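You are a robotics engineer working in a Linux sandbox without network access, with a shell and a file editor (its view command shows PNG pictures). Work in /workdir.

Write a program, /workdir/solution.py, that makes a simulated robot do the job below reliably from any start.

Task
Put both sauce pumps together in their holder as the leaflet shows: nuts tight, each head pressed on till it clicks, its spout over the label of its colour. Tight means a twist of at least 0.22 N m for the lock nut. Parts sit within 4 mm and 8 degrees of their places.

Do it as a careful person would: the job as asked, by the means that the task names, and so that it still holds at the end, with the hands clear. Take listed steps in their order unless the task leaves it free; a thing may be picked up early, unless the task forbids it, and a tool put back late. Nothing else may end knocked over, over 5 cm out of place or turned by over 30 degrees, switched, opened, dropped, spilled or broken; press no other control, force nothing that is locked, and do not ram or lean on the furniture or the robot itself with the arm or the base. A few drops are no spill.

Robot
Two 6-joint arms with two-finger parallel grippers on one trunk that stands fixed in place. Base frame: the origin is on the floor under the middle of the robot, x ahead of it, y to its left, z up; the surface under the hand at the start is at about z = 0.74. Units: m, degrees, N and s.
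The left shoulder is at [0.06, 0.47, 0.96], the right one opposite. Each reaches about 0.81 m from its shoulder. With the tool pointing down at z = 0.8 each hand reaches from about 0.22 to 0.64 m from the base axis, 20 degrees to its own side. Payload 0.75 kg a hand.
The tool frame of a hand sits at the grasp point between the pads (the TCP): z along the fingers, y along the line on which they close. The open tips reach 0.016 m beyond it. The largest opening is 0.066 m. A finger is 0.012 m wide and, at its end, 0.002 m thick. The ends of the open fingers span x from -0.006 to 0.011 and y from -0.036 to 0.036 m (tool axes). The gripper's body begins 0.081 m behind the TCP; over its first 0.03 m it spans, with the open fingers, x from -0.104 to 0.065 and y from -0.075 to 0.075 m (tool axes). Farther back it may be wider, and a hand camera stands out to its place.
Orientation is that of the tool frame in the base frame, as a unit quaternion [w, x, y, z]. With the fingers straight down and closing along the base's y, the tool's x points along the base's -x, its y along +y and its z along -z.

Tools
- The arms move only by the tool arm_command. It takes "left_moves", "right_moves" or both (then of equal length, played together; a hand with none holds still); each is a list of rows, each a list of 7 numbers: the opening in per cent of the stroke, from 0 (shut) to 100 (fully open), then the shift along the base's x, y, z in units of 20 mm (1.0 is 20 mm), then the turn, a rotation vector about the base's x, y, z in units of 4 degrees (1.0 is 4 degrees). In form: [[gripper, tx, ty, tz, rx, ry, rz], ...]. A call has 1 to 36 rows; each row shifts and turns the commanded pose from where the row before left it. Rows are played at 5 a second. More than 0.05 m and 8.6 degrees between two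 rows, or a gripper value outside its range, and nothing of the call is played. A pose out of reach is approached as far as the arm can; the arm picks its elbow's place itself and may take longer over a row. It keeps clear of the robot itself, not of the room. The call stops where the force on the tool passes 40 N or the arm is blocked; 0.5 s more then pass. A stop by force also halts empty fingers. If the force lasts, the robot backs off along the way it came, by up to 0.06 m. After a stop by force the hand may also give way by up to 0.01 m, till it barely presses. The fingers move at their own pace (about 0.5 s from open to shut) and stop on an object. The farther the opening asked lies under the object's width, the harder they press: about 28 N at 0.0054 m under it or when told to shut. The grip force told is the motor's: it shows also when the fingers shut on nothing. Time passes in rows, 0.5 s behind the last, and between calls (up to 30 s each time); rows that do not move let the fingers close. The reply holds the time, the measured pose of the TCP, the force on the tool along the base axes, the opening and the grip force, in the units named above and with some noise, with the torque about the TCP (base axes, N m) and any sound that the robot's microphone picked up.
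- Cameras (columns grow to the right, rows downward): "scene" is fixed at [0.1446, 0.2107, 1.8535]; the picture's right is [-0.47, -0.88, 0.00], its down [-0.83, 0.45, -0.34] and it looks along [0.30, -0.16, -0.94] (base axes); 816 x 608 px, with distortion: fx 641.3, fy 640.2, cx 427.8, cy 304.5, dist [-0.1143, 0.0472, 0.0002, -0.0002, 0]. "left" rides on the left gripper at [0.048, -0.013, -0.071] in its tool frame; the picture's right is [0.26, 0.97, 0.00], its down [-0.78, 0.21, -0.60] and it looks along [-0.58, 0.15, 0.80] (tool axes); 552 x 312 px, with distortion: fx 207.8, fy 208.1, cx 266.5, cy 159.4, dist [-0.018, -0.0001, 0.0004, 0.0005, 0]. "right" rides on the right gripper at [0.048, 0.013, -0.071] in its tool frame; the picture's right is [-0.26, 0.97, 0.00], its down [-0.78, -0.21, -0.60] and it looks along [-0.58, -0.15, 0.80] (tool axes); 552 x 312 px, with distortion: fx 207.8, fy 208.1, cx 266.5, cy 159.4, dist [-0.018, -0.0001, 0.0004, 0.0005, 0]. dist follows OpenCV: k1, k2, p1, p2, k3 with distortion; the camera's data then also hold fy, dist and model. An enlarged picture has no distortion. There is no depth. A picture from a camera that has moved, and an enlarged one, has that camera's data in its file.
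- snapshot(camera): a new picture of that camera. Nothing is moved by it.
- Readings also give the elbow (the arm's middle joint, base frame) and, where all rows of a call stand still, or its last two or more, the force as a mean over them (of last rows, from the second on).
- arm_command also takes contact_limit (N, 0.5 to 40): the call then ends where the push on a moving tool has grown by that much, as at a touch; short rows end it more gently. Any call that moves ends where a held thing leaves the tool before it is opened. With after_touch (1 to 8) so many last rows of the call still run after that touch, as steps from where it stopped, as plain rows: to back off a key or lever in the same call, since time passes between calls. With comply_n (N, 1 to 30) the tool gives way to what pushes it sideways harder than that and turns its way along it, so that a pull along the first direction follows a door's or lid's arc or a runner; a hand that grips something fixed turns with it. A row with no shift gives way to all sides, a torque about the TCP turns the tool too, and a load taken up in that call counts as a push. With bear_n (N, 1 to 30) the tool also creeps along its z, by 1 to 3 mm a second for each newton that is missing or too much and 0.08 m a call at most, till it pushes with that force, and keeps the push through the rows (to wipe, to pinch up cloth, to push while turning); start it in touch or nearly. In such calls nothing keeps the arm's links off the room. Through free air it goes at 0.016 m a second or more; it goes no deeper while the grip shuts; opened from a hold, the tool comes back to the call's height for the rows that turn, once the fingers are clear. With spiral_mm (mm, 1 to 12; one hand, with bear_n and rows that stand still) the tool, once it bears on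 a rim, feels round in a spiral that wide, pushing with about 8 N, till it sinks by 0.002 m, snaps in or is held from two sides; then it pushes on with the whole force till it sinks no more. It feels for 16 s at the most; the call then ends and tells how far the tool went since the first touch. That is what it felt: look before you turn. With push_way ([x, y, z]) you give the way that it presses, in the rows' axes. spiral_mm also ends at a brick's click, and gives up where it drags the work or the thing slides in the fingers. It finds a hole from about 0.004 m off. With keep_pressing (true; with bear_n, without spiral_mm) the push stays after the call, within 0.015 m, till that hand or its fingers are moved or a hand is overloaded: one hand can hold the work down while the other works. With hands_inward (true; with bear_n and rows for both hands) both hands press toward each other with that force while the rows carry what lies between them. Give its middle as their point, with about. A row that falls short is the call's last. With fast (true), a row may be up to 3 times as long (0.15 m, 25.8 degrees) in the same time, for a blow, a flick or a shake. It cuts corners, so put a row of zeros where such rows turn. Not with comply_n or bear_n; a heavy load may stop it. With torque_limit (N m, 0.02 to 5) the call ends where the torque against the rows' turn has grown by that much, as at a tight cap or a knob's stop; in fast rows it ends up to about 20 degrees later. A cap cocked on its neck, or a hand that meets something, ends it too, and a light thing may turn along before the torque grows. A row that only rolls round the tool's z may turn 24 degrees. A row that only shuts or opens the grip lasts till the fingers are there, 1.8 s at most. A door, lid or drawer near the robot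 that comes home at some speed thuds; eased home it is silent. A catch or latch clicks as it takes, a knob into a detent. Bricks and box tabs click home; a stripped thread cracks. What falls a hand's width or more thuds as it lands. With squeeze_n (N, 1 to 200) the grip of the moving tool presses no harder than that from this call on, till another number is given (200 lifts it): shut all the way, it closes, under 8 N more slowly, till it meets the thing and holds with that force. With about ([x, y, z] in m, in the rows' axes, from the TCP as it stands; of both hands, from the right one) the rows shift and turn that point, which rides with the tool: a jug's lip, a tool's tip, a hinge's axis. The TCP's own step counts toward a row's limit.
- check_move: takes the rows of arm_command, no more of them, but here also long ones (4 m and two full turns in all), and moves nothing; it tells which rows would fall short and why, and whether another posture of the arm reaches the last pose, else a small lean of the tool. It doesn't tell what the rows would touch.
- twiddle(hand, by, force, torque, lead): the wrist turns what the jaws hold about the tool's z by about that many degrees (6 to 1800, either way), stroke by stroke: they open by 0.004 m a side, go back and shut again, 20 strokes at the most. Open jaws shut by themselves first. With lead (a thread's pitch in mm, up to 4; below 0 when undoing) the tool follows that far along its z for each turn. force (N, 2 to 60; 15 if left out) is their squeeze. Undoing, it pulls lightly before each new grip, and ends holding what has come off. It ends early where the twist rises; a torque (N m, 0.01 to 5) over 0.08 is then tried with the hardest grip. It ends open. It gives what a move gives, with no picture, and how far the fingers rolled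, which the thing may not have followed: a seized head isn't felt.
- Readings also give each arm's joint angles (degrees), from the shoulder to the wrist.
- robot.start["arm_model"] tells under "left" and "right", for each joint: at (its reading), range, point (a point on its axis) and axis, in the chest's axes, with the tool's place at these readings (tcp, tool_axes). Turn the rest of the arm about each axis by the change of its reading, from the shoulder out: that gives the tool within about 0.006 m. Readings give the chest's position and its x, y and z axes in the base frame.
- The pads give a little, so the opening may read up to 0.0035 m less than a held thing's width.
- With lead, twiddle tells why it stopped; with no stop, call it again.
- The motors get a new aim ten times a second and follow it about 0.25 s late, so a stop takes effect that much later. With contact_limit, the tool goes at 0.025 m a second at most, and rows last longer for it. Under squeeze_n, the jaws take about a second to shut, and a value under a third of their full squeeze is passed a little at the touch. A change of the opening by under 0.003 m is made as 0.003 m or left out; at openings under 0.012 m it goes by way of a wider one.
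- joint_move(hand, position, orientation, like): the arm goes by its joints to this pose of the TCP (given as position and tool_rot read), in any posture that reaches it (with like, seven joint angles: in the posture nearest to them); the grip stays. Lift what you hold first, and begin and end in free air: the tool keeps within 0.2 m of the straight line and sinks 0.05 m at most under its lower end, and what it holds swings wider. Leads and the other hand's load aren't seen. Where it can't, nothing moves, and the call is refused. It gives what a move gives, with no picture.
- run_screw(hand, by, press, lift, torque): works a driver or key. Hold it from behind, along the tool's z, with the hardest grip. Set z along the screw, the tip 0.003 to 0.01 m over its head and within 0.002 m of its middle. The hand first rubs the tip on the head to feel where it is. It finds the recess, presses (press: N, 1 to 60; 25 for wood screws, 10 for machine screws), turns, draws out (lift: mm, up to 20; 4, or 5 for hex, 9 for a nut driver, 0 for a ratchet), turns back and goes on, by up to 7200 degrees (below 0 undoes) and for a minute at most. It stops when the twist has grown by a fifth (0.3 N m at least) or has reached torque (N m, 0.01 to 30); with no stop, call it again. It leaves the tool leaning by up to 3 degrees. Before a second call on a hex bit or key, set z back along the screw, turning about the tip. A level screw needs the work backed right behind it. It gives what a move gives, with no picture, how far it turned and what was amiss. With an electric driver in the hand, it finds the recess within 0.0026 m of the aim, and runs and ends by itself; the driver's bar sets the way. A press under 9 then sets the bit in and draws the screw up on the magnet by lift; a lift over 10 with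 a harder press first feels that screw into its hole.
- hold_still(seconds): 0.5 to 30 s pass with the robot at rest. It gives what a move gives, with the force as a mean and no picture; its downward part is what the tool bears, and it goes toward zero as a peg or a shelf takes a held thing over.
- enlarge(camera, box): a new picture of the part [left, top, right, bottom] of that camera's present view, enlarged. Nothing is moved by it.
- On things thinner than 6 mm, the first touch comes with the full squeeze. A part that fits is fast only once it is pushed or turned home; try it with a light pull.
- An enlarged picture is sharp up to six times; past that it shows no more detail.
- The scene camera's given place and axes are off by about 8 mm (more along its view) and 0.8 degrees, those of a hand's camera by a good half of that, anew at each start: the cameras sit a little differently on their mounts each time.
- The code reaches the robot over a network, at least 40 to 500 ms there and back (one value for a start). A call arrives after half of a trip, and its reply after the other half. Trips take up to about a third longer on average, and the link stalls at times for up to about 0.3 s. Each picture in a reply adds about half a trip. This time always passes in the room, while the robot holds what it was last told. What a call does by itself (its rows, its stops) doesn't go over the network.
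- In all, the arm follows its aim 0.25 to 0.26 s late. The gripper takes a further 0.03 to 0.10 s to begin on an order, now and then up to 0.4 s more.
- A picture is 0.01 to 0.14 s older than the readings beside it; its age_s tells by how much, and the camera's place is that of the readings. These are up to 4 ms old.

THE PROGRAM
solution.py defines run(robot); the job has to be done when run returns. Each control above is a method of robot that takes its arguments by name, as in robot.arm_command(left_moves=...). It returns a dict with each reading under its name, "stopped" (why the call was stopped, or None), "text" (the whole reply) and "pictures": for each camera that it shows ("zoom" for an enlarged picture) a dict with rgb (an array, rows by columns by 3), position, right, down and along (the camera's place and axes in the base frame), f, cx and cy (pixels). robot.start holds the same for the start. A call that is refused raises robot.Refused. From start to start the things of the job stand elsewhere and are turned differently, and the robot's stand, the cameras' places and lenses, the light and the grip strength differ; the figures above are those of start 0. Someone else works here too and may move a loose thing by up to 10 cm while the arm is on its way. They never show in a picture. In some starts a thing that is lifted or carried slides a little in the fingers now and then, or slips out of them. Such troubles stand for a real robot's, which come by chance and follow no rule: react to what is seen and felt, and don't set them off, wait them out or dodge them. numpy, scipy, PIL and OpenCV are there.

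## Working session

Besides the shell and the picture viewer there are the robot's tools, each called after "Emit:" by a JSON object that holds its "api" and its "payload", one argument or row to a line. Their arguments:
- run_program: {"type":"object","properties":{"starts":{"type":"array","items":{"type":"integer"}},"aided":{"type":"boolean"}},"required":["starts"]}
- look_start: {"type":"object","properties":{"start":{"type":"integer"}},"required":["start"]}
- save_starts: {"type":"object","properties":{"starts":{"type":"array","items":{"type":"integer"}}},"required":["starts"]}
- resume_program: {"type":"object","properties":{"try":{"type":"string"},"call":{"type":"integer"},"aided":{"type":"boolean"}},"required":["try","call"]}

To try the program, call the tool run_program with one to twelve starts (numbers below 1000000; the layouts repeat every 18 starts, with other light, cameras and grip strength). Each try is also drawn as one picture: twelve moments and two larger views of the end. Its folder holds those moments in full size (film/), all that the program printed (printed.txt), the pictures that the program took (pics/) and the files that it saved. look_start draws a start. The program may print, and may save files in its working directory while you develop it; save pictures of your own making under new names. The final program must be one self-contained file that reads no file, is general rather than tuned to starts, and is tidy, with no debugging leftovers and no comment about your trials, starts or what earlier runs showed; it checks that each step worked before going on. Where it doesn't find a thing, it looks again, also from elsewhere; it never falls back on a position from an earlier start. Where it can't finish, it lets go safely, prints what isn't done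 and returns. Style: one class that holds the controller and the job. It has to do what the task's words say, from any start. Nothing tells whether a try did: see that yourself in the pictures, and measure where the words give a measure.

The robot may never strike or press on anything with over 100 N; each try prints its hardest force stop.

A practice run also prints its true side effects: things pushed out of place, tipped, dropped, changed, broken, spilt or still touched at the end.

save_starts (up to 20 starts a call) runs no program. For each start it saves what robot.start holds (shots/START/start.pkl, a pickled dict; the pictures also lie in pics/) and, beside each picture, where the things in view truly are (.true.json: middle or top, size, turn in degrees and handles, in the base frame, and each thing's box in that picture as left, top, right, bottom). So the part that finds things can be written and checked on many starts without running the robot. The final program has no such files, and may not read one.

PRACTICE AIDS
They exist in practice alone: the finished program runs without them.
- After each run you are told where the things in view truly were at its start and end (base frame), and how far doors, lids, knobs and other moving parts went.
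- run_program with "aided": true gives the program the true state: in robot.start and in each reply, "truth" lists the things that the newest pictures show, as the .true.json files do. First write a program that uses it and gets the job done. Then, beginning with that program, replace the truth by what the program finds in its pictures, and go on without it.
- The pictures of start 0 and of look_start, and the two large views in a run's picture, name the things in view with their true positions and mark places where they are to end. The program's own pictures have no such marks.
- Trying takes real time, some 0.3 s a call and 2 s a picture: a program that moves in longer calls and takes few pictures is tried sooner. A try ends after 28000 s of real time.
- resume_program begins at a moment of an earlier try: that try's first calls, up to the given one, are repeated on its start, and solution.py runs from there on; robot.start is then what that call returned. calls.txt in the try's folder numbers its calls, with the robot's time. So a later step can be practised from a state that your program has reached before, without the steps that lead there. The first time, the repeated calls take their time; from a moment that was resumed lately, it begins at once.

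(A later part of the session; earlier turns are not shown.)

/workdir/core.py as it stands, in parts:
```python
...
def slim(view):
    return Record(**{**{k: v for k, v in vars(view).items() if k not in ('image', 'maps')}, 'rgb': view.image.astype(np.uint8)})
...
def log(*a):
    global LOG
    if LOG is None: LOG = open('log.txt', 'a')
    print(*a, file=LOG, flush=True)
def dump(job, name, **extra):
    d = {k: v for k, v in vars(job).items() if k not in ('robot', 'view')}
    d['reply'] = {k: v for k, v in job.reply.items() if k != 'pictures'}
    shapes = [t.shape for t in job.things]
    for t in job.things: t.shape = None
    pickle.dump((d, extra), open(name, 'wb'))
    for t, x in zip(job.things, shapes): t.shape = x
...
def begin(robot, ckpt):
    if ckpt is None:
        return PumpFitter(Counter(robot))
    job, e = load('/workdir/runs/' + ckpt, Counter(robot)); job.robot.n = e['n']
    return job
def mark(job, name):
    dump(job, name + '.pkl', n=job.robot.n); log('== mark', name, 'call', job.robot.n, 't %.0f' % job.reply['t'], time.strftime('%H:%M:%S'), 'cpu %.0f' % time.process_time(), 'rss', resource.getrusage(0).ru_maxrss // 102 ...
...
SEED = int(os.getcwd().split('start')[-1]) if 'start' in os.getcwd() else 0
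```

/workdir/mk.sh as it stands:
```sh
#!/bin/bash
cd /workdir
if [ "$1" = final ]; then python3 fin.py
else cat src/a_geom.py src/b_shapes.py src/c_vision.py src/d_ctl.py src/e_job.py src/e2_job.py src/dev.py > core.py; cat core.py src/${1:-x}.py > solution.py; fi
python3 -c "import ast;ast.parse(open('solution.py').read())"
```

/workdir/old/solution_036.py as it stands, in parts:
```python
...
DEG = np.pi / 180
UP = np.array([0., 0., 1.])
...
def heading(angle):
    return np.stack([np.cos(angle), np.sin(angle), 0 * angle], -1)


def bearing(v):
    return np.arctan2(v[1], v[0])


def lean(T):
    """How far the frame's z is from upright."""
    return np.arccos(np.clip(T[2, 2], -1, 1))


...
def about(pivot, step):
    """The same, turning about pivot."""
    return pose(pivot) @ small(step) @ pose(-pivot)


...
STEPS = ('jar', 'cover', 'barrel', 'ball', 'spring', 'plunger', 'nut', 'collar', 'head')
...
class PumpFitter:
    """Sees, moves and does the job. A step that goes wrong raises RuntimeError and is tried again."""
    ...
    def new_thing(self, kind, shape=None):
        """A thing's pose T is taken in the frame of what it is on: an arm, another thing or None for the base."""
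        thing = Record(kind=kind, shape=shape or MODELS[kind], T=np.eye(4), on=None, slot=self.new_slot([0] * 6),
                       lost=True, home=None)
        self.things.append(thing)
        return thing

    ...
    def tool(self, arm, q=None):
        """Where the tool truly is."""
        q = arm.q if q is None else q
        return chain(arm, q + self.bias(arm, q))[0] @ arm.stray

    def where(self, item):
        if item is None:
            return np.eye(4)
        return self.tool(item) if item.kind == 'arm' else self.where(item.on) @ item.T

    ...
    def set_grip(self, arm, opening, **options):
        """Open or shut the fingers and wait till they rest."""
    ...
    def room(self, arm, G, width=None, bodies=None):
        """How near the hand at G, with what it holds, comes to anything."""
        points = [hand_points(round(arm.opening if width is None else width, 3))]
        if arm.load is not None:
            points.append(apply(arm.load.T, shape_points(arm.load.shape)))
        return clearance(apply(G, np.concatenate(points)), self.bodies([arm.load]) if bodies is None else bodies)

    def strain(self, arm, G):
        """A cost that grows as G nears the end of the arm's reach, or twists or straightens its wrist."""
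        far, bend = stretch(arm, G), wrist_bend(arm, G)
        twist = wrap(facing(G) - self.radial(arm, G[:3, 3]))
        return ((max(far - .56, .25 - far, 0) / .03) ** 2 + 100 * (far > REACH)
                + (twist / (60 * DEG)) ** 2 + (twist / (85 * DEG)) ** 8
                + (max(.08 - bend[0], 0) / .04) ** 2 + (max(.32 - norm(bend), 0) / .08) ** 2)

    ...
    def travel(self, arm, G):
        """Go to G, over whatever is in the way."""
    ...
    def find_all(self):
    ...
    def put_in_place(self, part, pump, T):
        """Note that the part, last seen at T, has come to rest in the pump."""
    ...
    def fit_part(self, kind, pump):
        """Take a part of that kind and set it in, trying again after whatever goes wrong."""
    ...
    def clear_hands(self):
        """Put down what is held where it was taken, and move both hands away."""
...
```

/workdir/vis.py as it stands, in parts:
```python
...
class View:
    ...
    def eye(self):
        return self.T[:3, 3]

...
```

```bash
cd /workdir && cat src/d_ctl.py
```

```text
# ---------------------------------------------------------------- how each part is handled

def way(guide, mouth, release, bed, rest, height, depth, gape, widths, play, tilts=(25, 20, 30, 35, 40),
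        squeeze=200, grasp=.0012, fit=.001):
    """A part meets its guide at the height mouth, is let go at release and ends at rest on its bed.

    It is gripped at its own height, depth beyond the TCP, and then parts the fingers by widths.
    Once in place it has some play: across, up, in tilt and in spin."""
    return Record(guide=guide, mouth=mouth, travel=mouth - release, bed=bed, rest=rest, height=height, depth=depth,
                  gape=gape, widths=widths, play=np.array(play) * [.001, .001, DEG, DEG], tilts=np.array(tilts) * DEG,
                  squeeze=squeeze, grasp=grasp, fit=fit)


HEAD = way('plunger', .1, .092, 'plunger', .0905, .019, .005, .056, (.031, .041), (.6, 1.5, 2.5, 4), (30, 25, 35, 40), fit=.0007)
WAYS = {
    'jar': way('holder', .095, .012, 'holder', .012, .102, .004, .02, (.0008, .006), (1.1, .2, .15, 1.2),
               (20, 10, 30, 40, 50), grasp=.0015, fit=.0015),
    'cover': way('jar', .11, .099, 'jar', .101, .023, .01, .06, (.036, .044), (.8, .2, .15, 1)),
    'barrel': way('cover', .031, -.068, 'cover', -.0855, .1215, -.003, .056, (.034, .043), (.5, .3, .2, 0),
                  (25, 20, 30, 35, 40, 45)),
    'ball': way('barrel', .126, .126, 'barrel', .003, .008, .0155, .03, (.011, .0175), (.5, .5, 0, 0), (0, 10, 20),
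                squeeze=10, grasp=.0006, fit=.0015),
    'spring': way('barrel', .126, .098, 'barrel', .028, .05, .008, .04, (.018, .027), (.5, .5, .3, 0),
                  squeeze=6, grasp=.0008, fit=.0007),
    'plunger': way('barrel', .126, .09, 'barrel', .088, .06, .006, .026, (.006, .012), (.3, 1, 1, 0)),
    'nut': way('plunger', .079, .022, 'cover', .0295, .016, .01, .066, (.046, .054), (.5, .7, .4, 0), fit=.0007),
    'collar': way('plunger', .1, .048, 'plunger', .043, .009, .0145, .04, (.017, .024), (.4, .7, .7, 0),
                  grasp=.0008, fit=.0007),
    'red head': HEAD,
    'yellow head': HEAD,
}


def spare_grip(kind, point, width, depth, axis=UP):
    """A grip across axis for a part that has fallen over. It leaves the usual grip free for the other hand."""
    return Record(point=point, axis=axis, depth=depth, gape=min(width + .016, .066), widths=(width - .006, width + .003),
                  squeeze=WAYS[kind].squeeze, grasp=.001)


SPARE_GRIPS = {
    'barrel': [spare_grip('barrel', UP * z, .032, .011) for z in (.06, .035, .08)],
    'spring': [spare_grip('spring', UP * z, .024, .011) for z in (.012, .022)],
    'plunger': [spare_grip('plunger', UP * .0085, .025, .012), spare_grip('plunger', UP * .032, .01, .014)],
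    'nut': [spare_grip('nut', UP * .007, .052, .013)],
    'collar': [spare_grip('collar', UP * .006, .022, .014)],
    **{kind: [spare_grip(kind, (x, 0, .018), .01, .0145, heading(0.)) for x in (.05, .04)] for kind in ('red head', 'yellow head')},
}
STEPS = ('jar', 'cover', 'barrel', 'ball', 'spring', 'plunger', 'nut', 'collar', 'head')
SEARCH_ORDER = ('jar', 'cover', 'barrel', 'nut', 'ball', 'collar', 'red head', 'yellow head', 'plunger', 'spring')
PITCH, NUT_SEAT, TWIST = .003, .0205, .34
PRESSES = (4, 8, 12, 15, 18, 21, 24, 26.5, 29, 31, 33, 35)
SPOUT_WAY, SPOUT_ASIDE = -np.pi / 2, 42 * DEG
HOLDER_MIDDLE, FOOT_RADIUS, TRUNK = (0, -.014, 0), .14, .145
DRAGGING_FORCE, PUSHING_FORCE = 10, 14
SIDES = ((0., (-.122, 0, .045), .035), (np.pi / 2, (0, -.0615, .045), .08),
         (np.pi, (.122, 0, .045), .035), (-np.pi / 2, (0, .0615, .045), .08))
WALLS = ([((x, y, .088), np.pi / 2) for x in (-.1145, 0, .1145) for y in (-.025, 0, .025)]
         + [((x, y, .088), 0.) for x in (-.08, -.06, -.04, .04, .06, .08) for y in (-.054, .054)])

# How far a thing may unexpectedly have moved: across, up, in tilt and in spin.
SLIDE = (.003, .006, 3 * DEG, 3 * DEG)
STILL = (.0005, .0005, 1 * DEG, .5 * DEG)
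NUDGE = (.002, .0005, .3 * DEG, 2 * DEG)
STUCK = (.002, .006, 2.5 * DEG, 3 * DEG)
FALLEN = (.004, .004, 6 * DEG, 6 * DEG)
SWING = 6 * DEG

REACH, ELBOW_ROOM = .598, .6
HAND_CORNERS = np.array(list(product((-.1, .04), (-.075, .075), (-.08, -.2))))
STRAY = np.square([.0015] * 3 + [.3 * DEG] * 3)
SAGGING = [1, 2, 4]
FINEST_STEP = np.array([.015, .03, .05, .08, .06, .15]) * DEG
PAD = np.array([.002, 0, 0])
MEETING_PLACES = ((.36, 0, 1.1), (.43, 0, 1.1))
WORKTOP, MIDDLE_OF_WORKTOP = (.22, .72, -.62, .62), (.32, .58, -.11, .15)
SURVEY = ((.24, .47, 1.03, 0, 0), (.25, .27, 1.03, -15, 0), (.27, .16, 1.02, 60, 5), (.36, .10, 1.02, 55, 18),
          (.40, .16, 1.03, 25, 12), (.44, .30, 1.01, 20, 28), (.42, .38, 1.03, -5, 10), (.36, .22, 1.02, -65, 5))
SURVEY_SHIFTS = (0., .03, -.03)


# ---------------------------------------------------------------- the controller and the job

class PumpFitter:
    """Sees, moves and does the job. A step that goes wrong raises RuntimeError and is tried again."""

    def __init__(self, robot):
        self.robot = robot
        self.doubt = np.zeros((0, 0))
        self.things, self.stands, self.pumps, self.done, self.parts = [], [], [], [], {}
        self.holder = self.trays = self.view = None
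        self.stop, self.sounds, self.twist = '', '', {}
        self.arms = self.left, self.right = self.new_arm('left', 1), self.new_arm('right', -1)
        self.read(robot.start)

    # ------------------------------------------------------------ what is known, and how well

    def new_slot(self, sigmas):
        first = len(self.doubt)
        self.doubt = block_diag(self.doubt, np.diag(np.square(sigmas)))
        return np.arange(first, len(self.doubt))

    def new_arm(self, name, side):
        start = self.robot.start
        given, picture = start['arm_model'][name], start['pictures'][name]
        chest = pose(start['chest position'], Rotation.from_matrix(np.array(start['chest axes']).T).as_matrix())
        tool = chest @ pose(given['tcp'], Rotation.from_matrix(np.array(given['tool_axes']).T).as_matrix())
        rest, mount = np.array(given['at'])[JOINTS] * DEG, inv(tool) @ camera_pose(picture)
        return Record(kind='arm', name=name, side=side, tool=tool, rest=rest, q=rest, lens=picture, given_mount=mount,
                      points=apply(chest, np.array(given['point'])[JOINTS]),
                      axes=unit(np.array(given['axis'])[JOINTS] @ chest[:3, :3].T),
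                      offsets=np.zeros(6), offset_slot=self.new_slot([2.2 * DEG] * 6),
                      sag=np.zeros(6), sag_slot=self.new_slot([.2 * DEG] * 3),
                      mount=mount, mount_slot=self.new_slot([.003, .003, .008] + [.5 * DEG] * 3),
                      stray=np.eye(4), stray_slot=self.new_slot(np.sqrt(STRAY)),
                      lag=np.zeros(6), width=.066, opening=.066, load=None, grip=None, taken_at=None)

    def new_thing(self, kind, shape=None):
        """A thing's pose T is taken in the frame of what it is on: an arm, another thing or None for the base."""
        thing = Record(kind=kind, shape=shape or MODELS[kind], T=np.eye(4), on=None, slot=self.new_slot([0] * 6),
                       lost=True, home=None)
        self.things.append(thing)
        return thing

    def reset(self, slot, variances, keep=0.):
        self.doubt[slot] *= keep
        self.doubt[:, slot] *= keep
        self.doubt[slot, slot] += variances

    def suppose(self, thing, T, slack, on=None):
        """Take the thing to be at T, give or take slack, whatever was known of it."""
        thing.T, thing.on, thing.lost = inv(self.where(on)) @ T, on, False
        self.loosen(thing, slack, 0.)

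    def loosen(self, thing, slack, keep=1.):
        across, up, tilt, spin = slack
        self.reset(thing.slot, np.square([across, across, up, tilt, tilt, spin * bool(thing.shape.period)]), keep)

    def let_swing(self, part):
        """A held part may have swung about the line on which the fingers close."""
        hold = inv(part.T)
        swing = SWING * np.r_[np.cross(apply(hold, UP * part.on.grip.depth), hold[:3, 1]), hold[:3, 1]]
        self.doubt[np.ix_(part.slot, part.slot)] += np.outer(swing, swing)

    def jostle(self, pump, keep=.6):
        """The holder may have been nudged, and the parts in it may have moved within their play."""
        self.loosen(self.holder, (.0007, .0001, .03 * DEG, .3 * DEG))
        for part in pump.parts.values():
            if part.home is not None:
                if 'head' in part.kind:
                    part.home = pose(part.home[:3, 3], yaw=bearing(part.T[:, 0]))
                part.T = between(part.home, part.T, keep)
                self.loosen(part, np.sqrt(1 - keep ** 2) * WAYS[part.kind].play, keep)

    def forget_stray(self, arm, keep=0.):
        """The part of an arm's error that no constant explains fades as its posture changes."""
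        arm.stray = small(keep * gap(arm.stray, np.eye(4)))
        self.reset(arm.stray_slot, (1 - keep ** 2) * STRAY, keep)

    def remember(self):
        return self.doubt.copy(), [(item, dict(vars(item))) for item in (*self.arms, *self.things)]

    def recall(self, memory):
        self.doubt = memory[0].copy()
        for item, state in memory[1]:
            vars(item).update(state)

    def correct(self, change):
        for arm in self.arms:
            arm.offsets = arm.offsets + change[arm.offset_slot]
            arm.sag = arm.sag + change[arm.sag_slot] @ np.eye(6)[SAGGING]
            arm.mount = arm.mount @ small(change[arm.mount_slot])
            arm.stray = arm.stray @ small(change[arm.stray_slot])
        for thing in self.things:
            thing.T = thing.T @ small(change[thing.slot])

    def bias(self, arm, q):
        return arm.offsets + arm.sag * loads(arm, q)

    def tool(self, arm, q=None):
        """Where the tool truly is."""
        q = arm.q if q is None else q
        return chain(arm, q + self.bias(arm, q))[0] @ arm.stray

    def where(self, item):
        if item is None:
            return np.eye(4)
        return self.tool(item) if item.kind == 'arm' else self.where(item.on) @ item.T

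    def tool_sway(self, arm, q, pivot):
        """How the tool's pose, taken about pivot, depends on all the unknowns."""
        T, points, axes = chain(arm, q + self.bias(arm, q))
        J = np.zeros((6, len(self.doubt)))
        J[:, arm.offset_slot] = jacobian(points, axes, pivot)
        J[:, arm.sag_slot] = (J[:, arm.offset_slot] * loads(arm, q))[:, SAGGING]
        J[:, arm.stray_slot] = lever(T, pivot)
        return J

    def seen_sway(self, view, thing, pivot):
        """The same for a thing's pose as the view shows it."""
        J = -self.tool_sway(view.arm, view.q, pivot)
        J[:, view.arm.mount_slot] = -lever(view.T, pivot)
        while thing is not None and thing.kind != 'arm':
            J[:, thing.slot] = lever(self.where(thing), pivot)
            thing = thing.on
        return J if thing is None else J + self.tool_sway(thing, thing.q, pivot)

    # ------------------------------------------------------------ seeing

    def other(self, arm):
        return self.left if arm is self.right else self.right

    def photograph(self, arm, points=None, finest=.00018):
        """A picture by the arm's camera, enlarged round the points if there are any."""
        lens = arm.lens
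        size = np.array(lens['rgb'].shape[1::-1], float)
        low, high = np.zeros(2), size
        if points is not None:
            c = apply(inv(self.tool(arm) @ arm.mount), points)
            slope = np.clip(c[:, :2] / np.maximum(c[:, 2:], .01), -1.4, 1.4)
            uv = lens['f'] * slope * (1 + lens['dist'][0] * norm(slope)[:, None] ** 2) + [lens['cx'], lens['cy']]
            share = max((np.ptp(uv, axis=0) / size).max(), finest * lens['f'] / max(np.median(c[:, 2]), .01), 1 / 6)
            half = size * min(share, 1) / 2
            middle = np.clip((uv.min(0) + uv.max(0)) / 2, half, size - half)
            low, high = middle - half, middle + half
        reply = self.robot.enlarge(camera=arm.name, box=[int(round(v)) for v in (*low, *high)])
        view = new_view(reply['pictures']['zoom'])
        self.moved(arm, solve(arm, view.T @ inv(arm.given_mount), arm.q))
        view.arm, view.q = arm, arm.q
        self.place_view(view)
        for hand in self.arms:
            for corners in finger_hulls(hand.width):
                blank_out(view, apply(self.tool(hand), corners), .0006 if hand is arm else .002)
        return view

    def place_view(self, view):
        view.T = self.tool(view.arm, view.q) @ view.arm.mount
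        return view

    def bodies(self, but=()):
        return [(thing.shape, self.where(thing)) for thing in self.things
                if not thing.lost and all(thing is not other for other in but)]

    def measure(self, view, thing):
        """Fit the thing in the view, within what is known of both."""
        T, eye = self.where(thing), self.place_view(view).T[:3, 3]
        floor = thing.shape.sunk - 1e-6 if thing.on is None else -1.
        P, _ = edges(thing.shape, T, eye, floor=floor)
        if not len(P):
            return None
        others = [(shape, F) for shape, F in self.bodies([thing]) if in_the_way(shape, F, P, eye)]
        P = P[unhidden(P, eye, others)]
        if len(P) < 12:
            return None
        pivot, size, rough = P.mean(0), norm(P - P.mean(0)).max() + .001, thing.shape.rough
        J, ray = self.seen_sway(view, thing, pivot), pivot - eye
        blur = block_diag(np.outer(ray, ray) * (.004 + .7 * rough / size) ** 2 + np.eye(3) * rough ** 2,
                          np.eye(3) * (rough / size + .001) ** 2)
        before = J @ self.doubt @ J.T + blur
        view = softened(view) if thing.shape.wiry else view
        result = fit(view, lambda M: edges(thing.shape, M @ T, eye, others, floor), pivot, before)
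        if result is None or result.count < 12 or result.surprise > 5:
            return None
        result.support /= thing.shape.plain
        result.J, result.before, result.merit = J, before, result.support - .006 * result.surprise ** 2
        return result

    def sight(self, view, thing, loose=None, slack=None):
        """Fit the thing in the view and learn from a good fit. Gives the share of its edges that show.

        Where the fit is doubtful, try also whether the thing loose has moved by as much as slack."""
        result = self.measure(view, thing)
        if loose is not None and (result is None or result.merit < .88):
            known = self.doubt.copy()
            self.loosen(loose, slack)
            if any(loose is arm.load for arm in self.arms):
                self.let_swing(loose)
            if thing.on is not view.arm:
                self.reset(view.arm.stray_slot, 2 * STRAY, 1.)
            moved = self.measure(view, thing)
            if moved and moved.count >= 20 and moved.merit > max(result.merit + .05 if result else 0, SEEN):
                log('      moved', thing.kind, result and (round(float(result.support), 2), round(float(result.surprise), 1)))
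                result = moved
            else:
                self.doubt = known
        self.last_fit = result  # log
        if result is None:
            return 0.
        if result.support >= SEEN:
            gain = np.linalg.solve(result.before, result.J @ self.doubt).T
            self.correct(gain @ result.step)
            self.doubt -= gain @ (result.before - result.spread) @ gain.T
        return result.support

    def look(self, arm, things, points=None, slack=None):
        """Take a picture of the things and fit them. Gives for each the share of it seen, or 0 if too little.

        With slack, the last of them may be that far from where it is thought to be."""
        if points is None:
            points = np.concatenate([self.points_of(thing) for thing in things])
        view = self.view = self.photograph(arm, widened(points, .012))
        seen = []
        for thing in things:
            if slack is not None and thing is things[-1]:
                doubt = thing, slack
            elif thing.on is not None and thing.on.kind == 'arm':
                doubt = thing, SLIDE if thing.on is arm or thing.kind == 'spring' else STILL
            else:
                doubt = thing if thing.on is None else self.holder, NUDGE
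            before = self.where(thing)  # log
            support = self.sight(view, thing, *doubt)
            seen.append(support * (support >= SEEN))
            log_look(self, arm, thing, before)
        save(self, view)
        return seen

    def points_of(self, thing):
        return apply(self.where(thing), shape_points(thing.shape))

    def find_mount(self, arm):
        """Learn where the camera sits from the outline of its own fingers."""
        fingers = self.new_thing('fingers', fingers_model(arm.width))
        fingers.on = arm
        for points in (None, self.points_of(fingers)):
            view = self.photograph(arm, points)
            view.blind = bordered(0 * view.blind)
            level = np.percentile(view.image.max(2), 75)
            view.image = np.minimum(view.image, .5 * level) * 200 / level
            self.sight(view, fingers)
        self.things.pop()

    # ------------------------------------------------------------ moving

    def moved(self, arm, q):
        self.forget_stray(arm, np.exp(-norm((q - arm.q)[:5]) / (50 * DEG)))
        arm.lag, arm.q = arm.lag - (q - arm.q), q

    def read(self, reply):
        """Take in a reply. Position, orientation and joint angles are each rounded, so use all three."""
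        weights = np.r_[[1 / .00005] * 3, [1 / (.035 * DEG)] * 9]
        for arm in self.arms:
            w, *xyz = reply[arm.name + '_tool_rot']
            T = pose(reply[arm.name + '_position'], Rotation.from_quat([*xyz, w]).as_matrix())
            q = np.array(reply[arm.name + '_joint angles'])[JOINTS] * DEG
            F, points, axes = chain(arm, q)
            J = np.r_[jacobian(points, axes, F[:3, 3]), np.eye(6)] * weights[:, None]
            self.moved(arm, q + np.linalg.lstsq(J, np.r_[gap(T, F), np.zeros(6)] * weights, rcond=None)[0])
            arm.width = reply[arm.name + '_grip_width']
        lines = reply.get('text', '').splitlines()
        self.stop = reply.get('stopped') or ' '.join(text for text in lines if 'would meet' in text)
        self.twist = {arm.name: reply[arm.name + '_wrist_torque'][2] for arm in self.arms}
        self.sounds += ' '.join(text for text in lines if text.startswith('heard'))
        log_reply(self, reply)

    def joints_for(self, arm, G, q):
        """The readings at which the tool is truly at G."""
        true = solve(arm, G @ inv(arm.stray), q + self.bias(arm, q))
        return true - self.bias(arm, true - self.bias(arm, q))

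    def play(self, arm, aims, rest=1, **options):
        """Lead the arm's command through the joint angles aims."""
        rows, last = [], command(arm, arm.q + arm.lag)
        grip = float(np.clip(arm.opening / .066 * 100, 0, 100))
        for q in aims:
            T = command(arm, q)
            step, last = gap(T, last), T
            n = int(max(norm(step[:3]) / .048, norm(step[3:]) / (8.3 * DEG))) + 1
            rows += [[grip, *(step[:3] / .02 / n).tolist(), *(step[3:] / (4 * DEG) / n).tolist()]] * n
        rows += [[grip, 0, 0, 0, 0, 0, 0]] * rest
        if len(aims):
            arm.lag = aims[-1] - arm.q
        for first in range(0, len(rows), 36):
            self.read(self.robot.arm_command(**{arm.name + '_moves': rows[first:first + 36]}, **options))
            if self.stop:
                arm.lag = np.zeros(6)
                break
        part = arm.load
        if part is not None and arm.width < arm.grip.widths[0]:
            part.T, part.on, part.lost, arm.load = self.where(part), None, True, None
            raise RuntimeError(f'the {part.kind} slipped out of the fingers')

    def path_to(self, arm, goal, q, pace, least=4):
        """Joint angles along the straight way from q to the true tool pose goal, easing in and out."""
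        T, path = self.tool(arm, q), [q]
        miss = gap(goal, T)
        for s in eased(max(least, int(1.5 * max(norm(miss[:3]), norm(miss[3:]) * .3) / pace) + 1)):
            path.append(self.joints_for(arm, between(T, goal, s), path[-1]))
        return path[1:]

    def follow(self, arm, path, trust=1., resume=2, **options):
        """Take the joints along the path, going on where a held thing has only slid in the fingers.

        A joint moves only when its command leads it by its friction band, so the command is given
        that lead on the way and loses it at the end. What the joints then fall short by is put
        down to the lead, as far as trust says; it has to be 0 where something may be touched."""
        path = np.array([arm.q, *path])
        path = np.where(abs(path - arm.q).max(0) > FINEST_STEP, path, arm.q)
        aims, lead = [], arm.lag
        for before, q in zip(path, path[1:]):
            sense = np.sign(q - before) * (abs(q - before) > 1e-6)
            new = np.where(sense != 0, sense * friction(arm, q), lead)
            if norm(new - lead) > DEG and norm(q - before) < 2 * DEG:
                aims.append(before + new)
            lead = new
            aims.append(q + lead)
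        self.play(arm, aims + [q + lead, q + lead, q], rest=0, **options)
        arm.lag = arm.lag * (1 - trust * (abs(path - path[0]).max(0) > 0))
        if 'left the tool' in self.stop and resume:
            self.play(arm, [], rest=2)
            self.follow(arm, path[norm(path - arm.q).argmin():], trust, resume - 1, **options)

    def glide(self, arm, *goals, pace=.04, **options):
        """Go straight from one true tool pose to the next."""
        path = [arm.q]
        for goal in goals:
            path += self.path_to(arm, goal, path[-1], pace)
        self.follow(arm, path[1:], **options)

    def approach(self, arm, G, height=.005, **options):
        """Come down to G with each joint from the same side as ever, so that its errors repeat."""
        q = self.joints_for(arm, G, arm.q)
        high = self.joints_for(arm, raised(G, height), q)
        sense = np.where(abs(q - high) > 10 * DEG * height, np.sign(q - high), 1)
        back = high - sense * .3 * DEG
        high = np.where(sense * (q - high) < 0, q, high)
        path = [arm.q + (back - arm.q) * s for s in (.3, .8, 1)] + [back + (high - back) * s for s in (.5, 1)]
        self.follow(arm, path + [high + (q - high) * s for s in (.35, .7, .9, 1)], **options)

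    def settle_at(self, arm, goal, across, up, tip=np.eye(4)):
        """Bring the tool to goal() till its point tip is off by less than so much across and up."""
        for tries in range(7):
            miss = gap(goal() @ tip, self.tool(arm) @ tip)
            if max(norm(miss[:2]) / across, abs(miss[2]) / up, norm(miss[3:]) / DEG) < 1 + .15 * max(tries - 3, 0):
                break
            self.approach(arm, goal(), trust=max(.8 - .2 * tries, .4))
            if self.stop:
                raise RuntimeError(f'the {arm.name} hand met something')

    def bear(self, arm, q, force, point):
        """Command the soft joints so far beyond q that the tool, held there, pushes at point with force."""
        _, points, axes = chain(arm, q + self.bias(arm, q))
        first, last = arm.q + arm.lag, q + force @ jacobian(points, axes, point)[:3] / STIFFNESS
        self.play(arm, [first + (last - first) * s for s in eased(4 + int(norm(last - first) / (3 * DEG)))], rest=2)

    def set_grip(self, arm, opening, **options):
        """Open or shut the fingers and wait till they rest."""
        arm.opening = opening
        self.play(arm, [], rest=3 + 3 * (options.get('squeeze_n', 200) < 200), **options)
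        for _ in range(4 * (opening == 0)):
            before = arm.width
            self.play(arm, [])
            if abs(arm.width - before) < .0004:
                break

    # ------------------------------------------------------------ ways through the room

    def radial(self, arm, point):
        return bearing(point - arm.points[1])

    def room(self, arm, G, width=None, bodies=None):
        """How near the hand at G, with what it holds, comes to anything."""
        points = [hand_points(round(arm.opening if width is None else width, 3))]
        if arm.load is not None:
            points.append(apply(arm.load.T, shape_points(arm.load.shape)))
        return clearance(apply(G, np.concatenate(points)), self.bodies([arm.load]) if bodies is None else bodies)

    def strain(self, arm, G):
        """A cost that grows as G nears the end of the arm's reach or of the worktop, or twists or straightens the wrist."""
        far, bend, aside = stretch(arm, G), wrist_bend(arm, G), abs(apply(G, HAND_CORNERS)[:, 1]).max()
        twist = wrap(facing(G) - self.radial(arm, G[:3, 3]))
        return ((max(far - .56, .25 - far, 0) / .03) ** 2 + 100 * (far > REACH) + (max(aside - ELBOW_ROOM, 0) / .015) ** 2
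                + (twist / (60 * DEG)) ** 2 + (twist / (85 * DEG)) ** 8
                + (max(.08 - bend[0], 0) / .04) ** 2 + (max(.32 - norm(bend), 0) / .08) ** 2)

    def within_reach(self, arm, G):
        out = apply(G, [0, 0, -.2]) - arm.points[1]
        return pose(-unit(out * [1, 1, 0]) * 1.1 * max(norm(out) - REACH, 0)) @ G

    def travel(self, arm, G):
        """Go to G, over whatever is in the way."""
        F, bodies = self.tool(arm), self.bodies([arm.load])
        n = 2 + int(norm(gap(G, F) * [1, 1, 1, .2, .2, .2]) / .02)
        wanted = [(s, min(.025, .02 * n * min(s, 1 - s))) for s in np.arange(1, n) / n]
        ends = [F, G]
        for z in np.arange(min(F[2, 3], G[2, 3]), 1.13, .015):
            ends = [self.within_reach(arm, raised(T, max(z - T[2, 3], 0))) for T in (F, G)]
            if all(self.room(arm, between(*ends, s), bodies=bodies) > least for s, least in wanted):
                break
        self.glide(arm, *[T for T, near in zip(ends, (F, G)) if norm(gap(T, near)) > .002], G)
        if self.stop:
            raise RuntimeError(f'the {arm.name} arm was stopped on its way')

    def rise(self, arm, height, **options):
        self.glide(arm, self.within_reach(arm, raised(self.tool(arm), height)), **options)

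    def park(self, arm):
        G = aimed((.33, .40 * arm.side, 1.04), 0, 10 * DEG)
        if norm(gap(G, self.tool(arm))[:3]) > .03:
            self.travel(arm, G)

    def watch(self, arm, point, across, slopes=(15, 25, 35), distance=.3):
        """Have the arm's camera look at point, as nearly at right angles to the bearing across as may be."""
        bodies, options = self.bodies([self.other(arm).load]), []
        for yaw in self.radial(arm, point) + np.arange(-50, 51, 10) * DEG:
            for slope in np.array(slopes) * DEG:
                eye = point + distance * (UP * np.sin(slope) - heading(yaw) * np.cos(slope))
                G = aimed(eye, yaw, 55 * DEG - slope) @ pose(-arm.mount[:3, 3])
                ray = point + UP * .005 + np.outer(np.linspace(.15, .6, 10), eye - point)
                cost = self.strain(arm, G) + 4 * np.cos(yaw - across) ** 2 + slope
                cost += max(.03 - clearance(ray, bodies), 0) / .01 + 100 * (self.room(arm, G, .066, bodies) < .025)
                options.append((cost, G))
        G = best(options)
        if norm(gap(G, self.tool(arm)) * [1, 1, 1, .2, .2, .2]) > .02:
            arm.opening = .066
            self.travel(arm, G)
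```

```bash
cd /workdir && cat > src/nb.py <<'EOF'
class Over(Exception): pass
def natural_drop(job, arm, rng):
    """dev: open the fingers somewhere on the first part of the carry"""
    part, F = arm.load, job.tool(arm)
    toward = bearing(job.holder.T[:3, 3] - F[:3, 3])
    for _ in range(400):
        d, up = rng.uniform(.005, .08), rng.uniform(0, .09)
        G = about(F[:3, 3], np.r_[d * heading(toward + rng.normal(0, 1.2)) + up * UP, F[:3, 1] * rng.uniform(-12, 12) * DEG]) @ F
        if job.room(arm, G) > .008 and job.strain(arm, G) < 5: break
    job.travel(arm, G)
    T = job.where(part); arm.load = None
    job.set_grip(arm, .066); job.robot.hold_still(seconds=1.5)
    part.T, part.on, part.lost = T, None, True
    log('SPILL', part.kind, T[:3, 3] * 1000, 'd %.3f up %.3f' % (d, up))
    raise RuntimeError('dropped on purpose')
def run(robot):
    job = begin(robot, None); rng = np.random.default_rng(SEED)
    try:
        job.find_all(); mark(job, 'found')
        pump = job.pumps[0]
        for step in STEPS[:-1]: job.put_in_place(job.new_thing(step), pump, np.eye(4))
        for t in pump.parts.values(): t.lost = True
        todo, lift, survey = [], PumpFitter.lift_clear, PumpFitter.survey
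        def lift_clear(job, arm, pump):
            lift(job, arm, pump)
            if todo:
                todo.pop(); natural_drop(job, arm, rng)
        def surveyed(job, arms, shift=0.):
            views, seen = [], {}
            photo = PumpFitter.photograph
            def photograph(job, *a, **k):
                v = photo(job, *a, **k)
                for t in job.robot.truth or []: seen[(t['name'], tuple(np.round(t['centre'], 2)))] = t
                return v
            PumpFitter.photograph = photograph
            try: views = survey(job, arms, shift)
            finally: PumpFitter.photograph = photo
            dump(job, 'survey%03d.pkl' % job.robot.n, views=[slim(v) for v in views], truth=list(seen.values()))
            for t in seen.values():
                if t['tilt'] > 8 or t['name'] == 'pump barrel': log('   truth', t['name'], t['centre'], t['yaw'], t['tilt'], t['foot_top_z'])
            return views
        def bring(job, arm, part, pump, attempt):
            log('HOLDING', arm.name, part.kind, 'usual' if arm.taken_at is not None else 'handed')
            part.home = np.eye(4)
            raise Over
        PumpFitter.bring, PumpFitter.lift_clear, PumpFitter.survey = bring, lift_clear, surveyed
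        for n, kind in enumerate(['barrel', 'barrel']):
            todo.append(1); mark(job, 'before%d' % n)
            try: job.fit_part(kind, pump)
            except Over: print('recovered', kind)
            except (RuntimeError, LookupError) as e:
                log('FAILED', kind, e); print('FAILED', kind)
                for part in job.parts[kind]:
                    if part.home is None and (part.lost or lean(part.T) > .5): part.home = np.eye(4)
            for arm in job.arms: arm.taken_at = None
            job.clear_hands()
    except Exception:
        log(traceback.format_exc())
    mark(job, 'end')
EOF
./mk.sh nb && echo built; ls src old/solution_036.py; cat ap.sh
```

```text
built
old/solution_036.py

src:
a_geom.py
b_shapes.py
bn.py
c_vision.py
d_ctl.py
dev.py
dr.py
e2_job.py
e_job.py
f_run.py
fr.py
hv.py
nb.py
pb.py
probe.py
sv.py
x.py
#!/bin/bash
cd /workdir; python3 -c "
import sys; sys.path.insert(0,'/workdir'); exec(open('/tmp/e1.py').read())" && ./mk.sh $1
```

```bash
cd /workdir && grep -c "meets_rim" src/e2_job.py; grep -c "find_trays" src/e_job.py; grep -n "range(10)" src/e2_job.py; wc -l src/[a-f]_*.py src/e2_job.py; ls old old/src_036
```

```text
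2
2
565:        for attempt in range(10):
   189 src/a_geom.py
   264 src/b_shapes.py
   244 src/c_vision.py
   514 src/d_ctl.py
   191 src/e_job.py
     4 src/f_run.py
   787 src/e2_job.py
  2193 total
old:
cal1.py
cal2.py
cal3.py
fing.py
fing2.py
fr1.py
fr2.py
kin.py
lib0.py
shapes.py
solution_036.py
src_0130
src_029
src_029b
src_030
src_0310
src_032
src_035
src_036
src_043
vis.py

old/src_036:
a_geom.py
b_shapes.py
bn.py
c_vision.py
d_ctl.py
dev.py
e2_job.py
e_job.py
f_run.py
fr.py
pb.py
probe.py
sv.py
x.py
```

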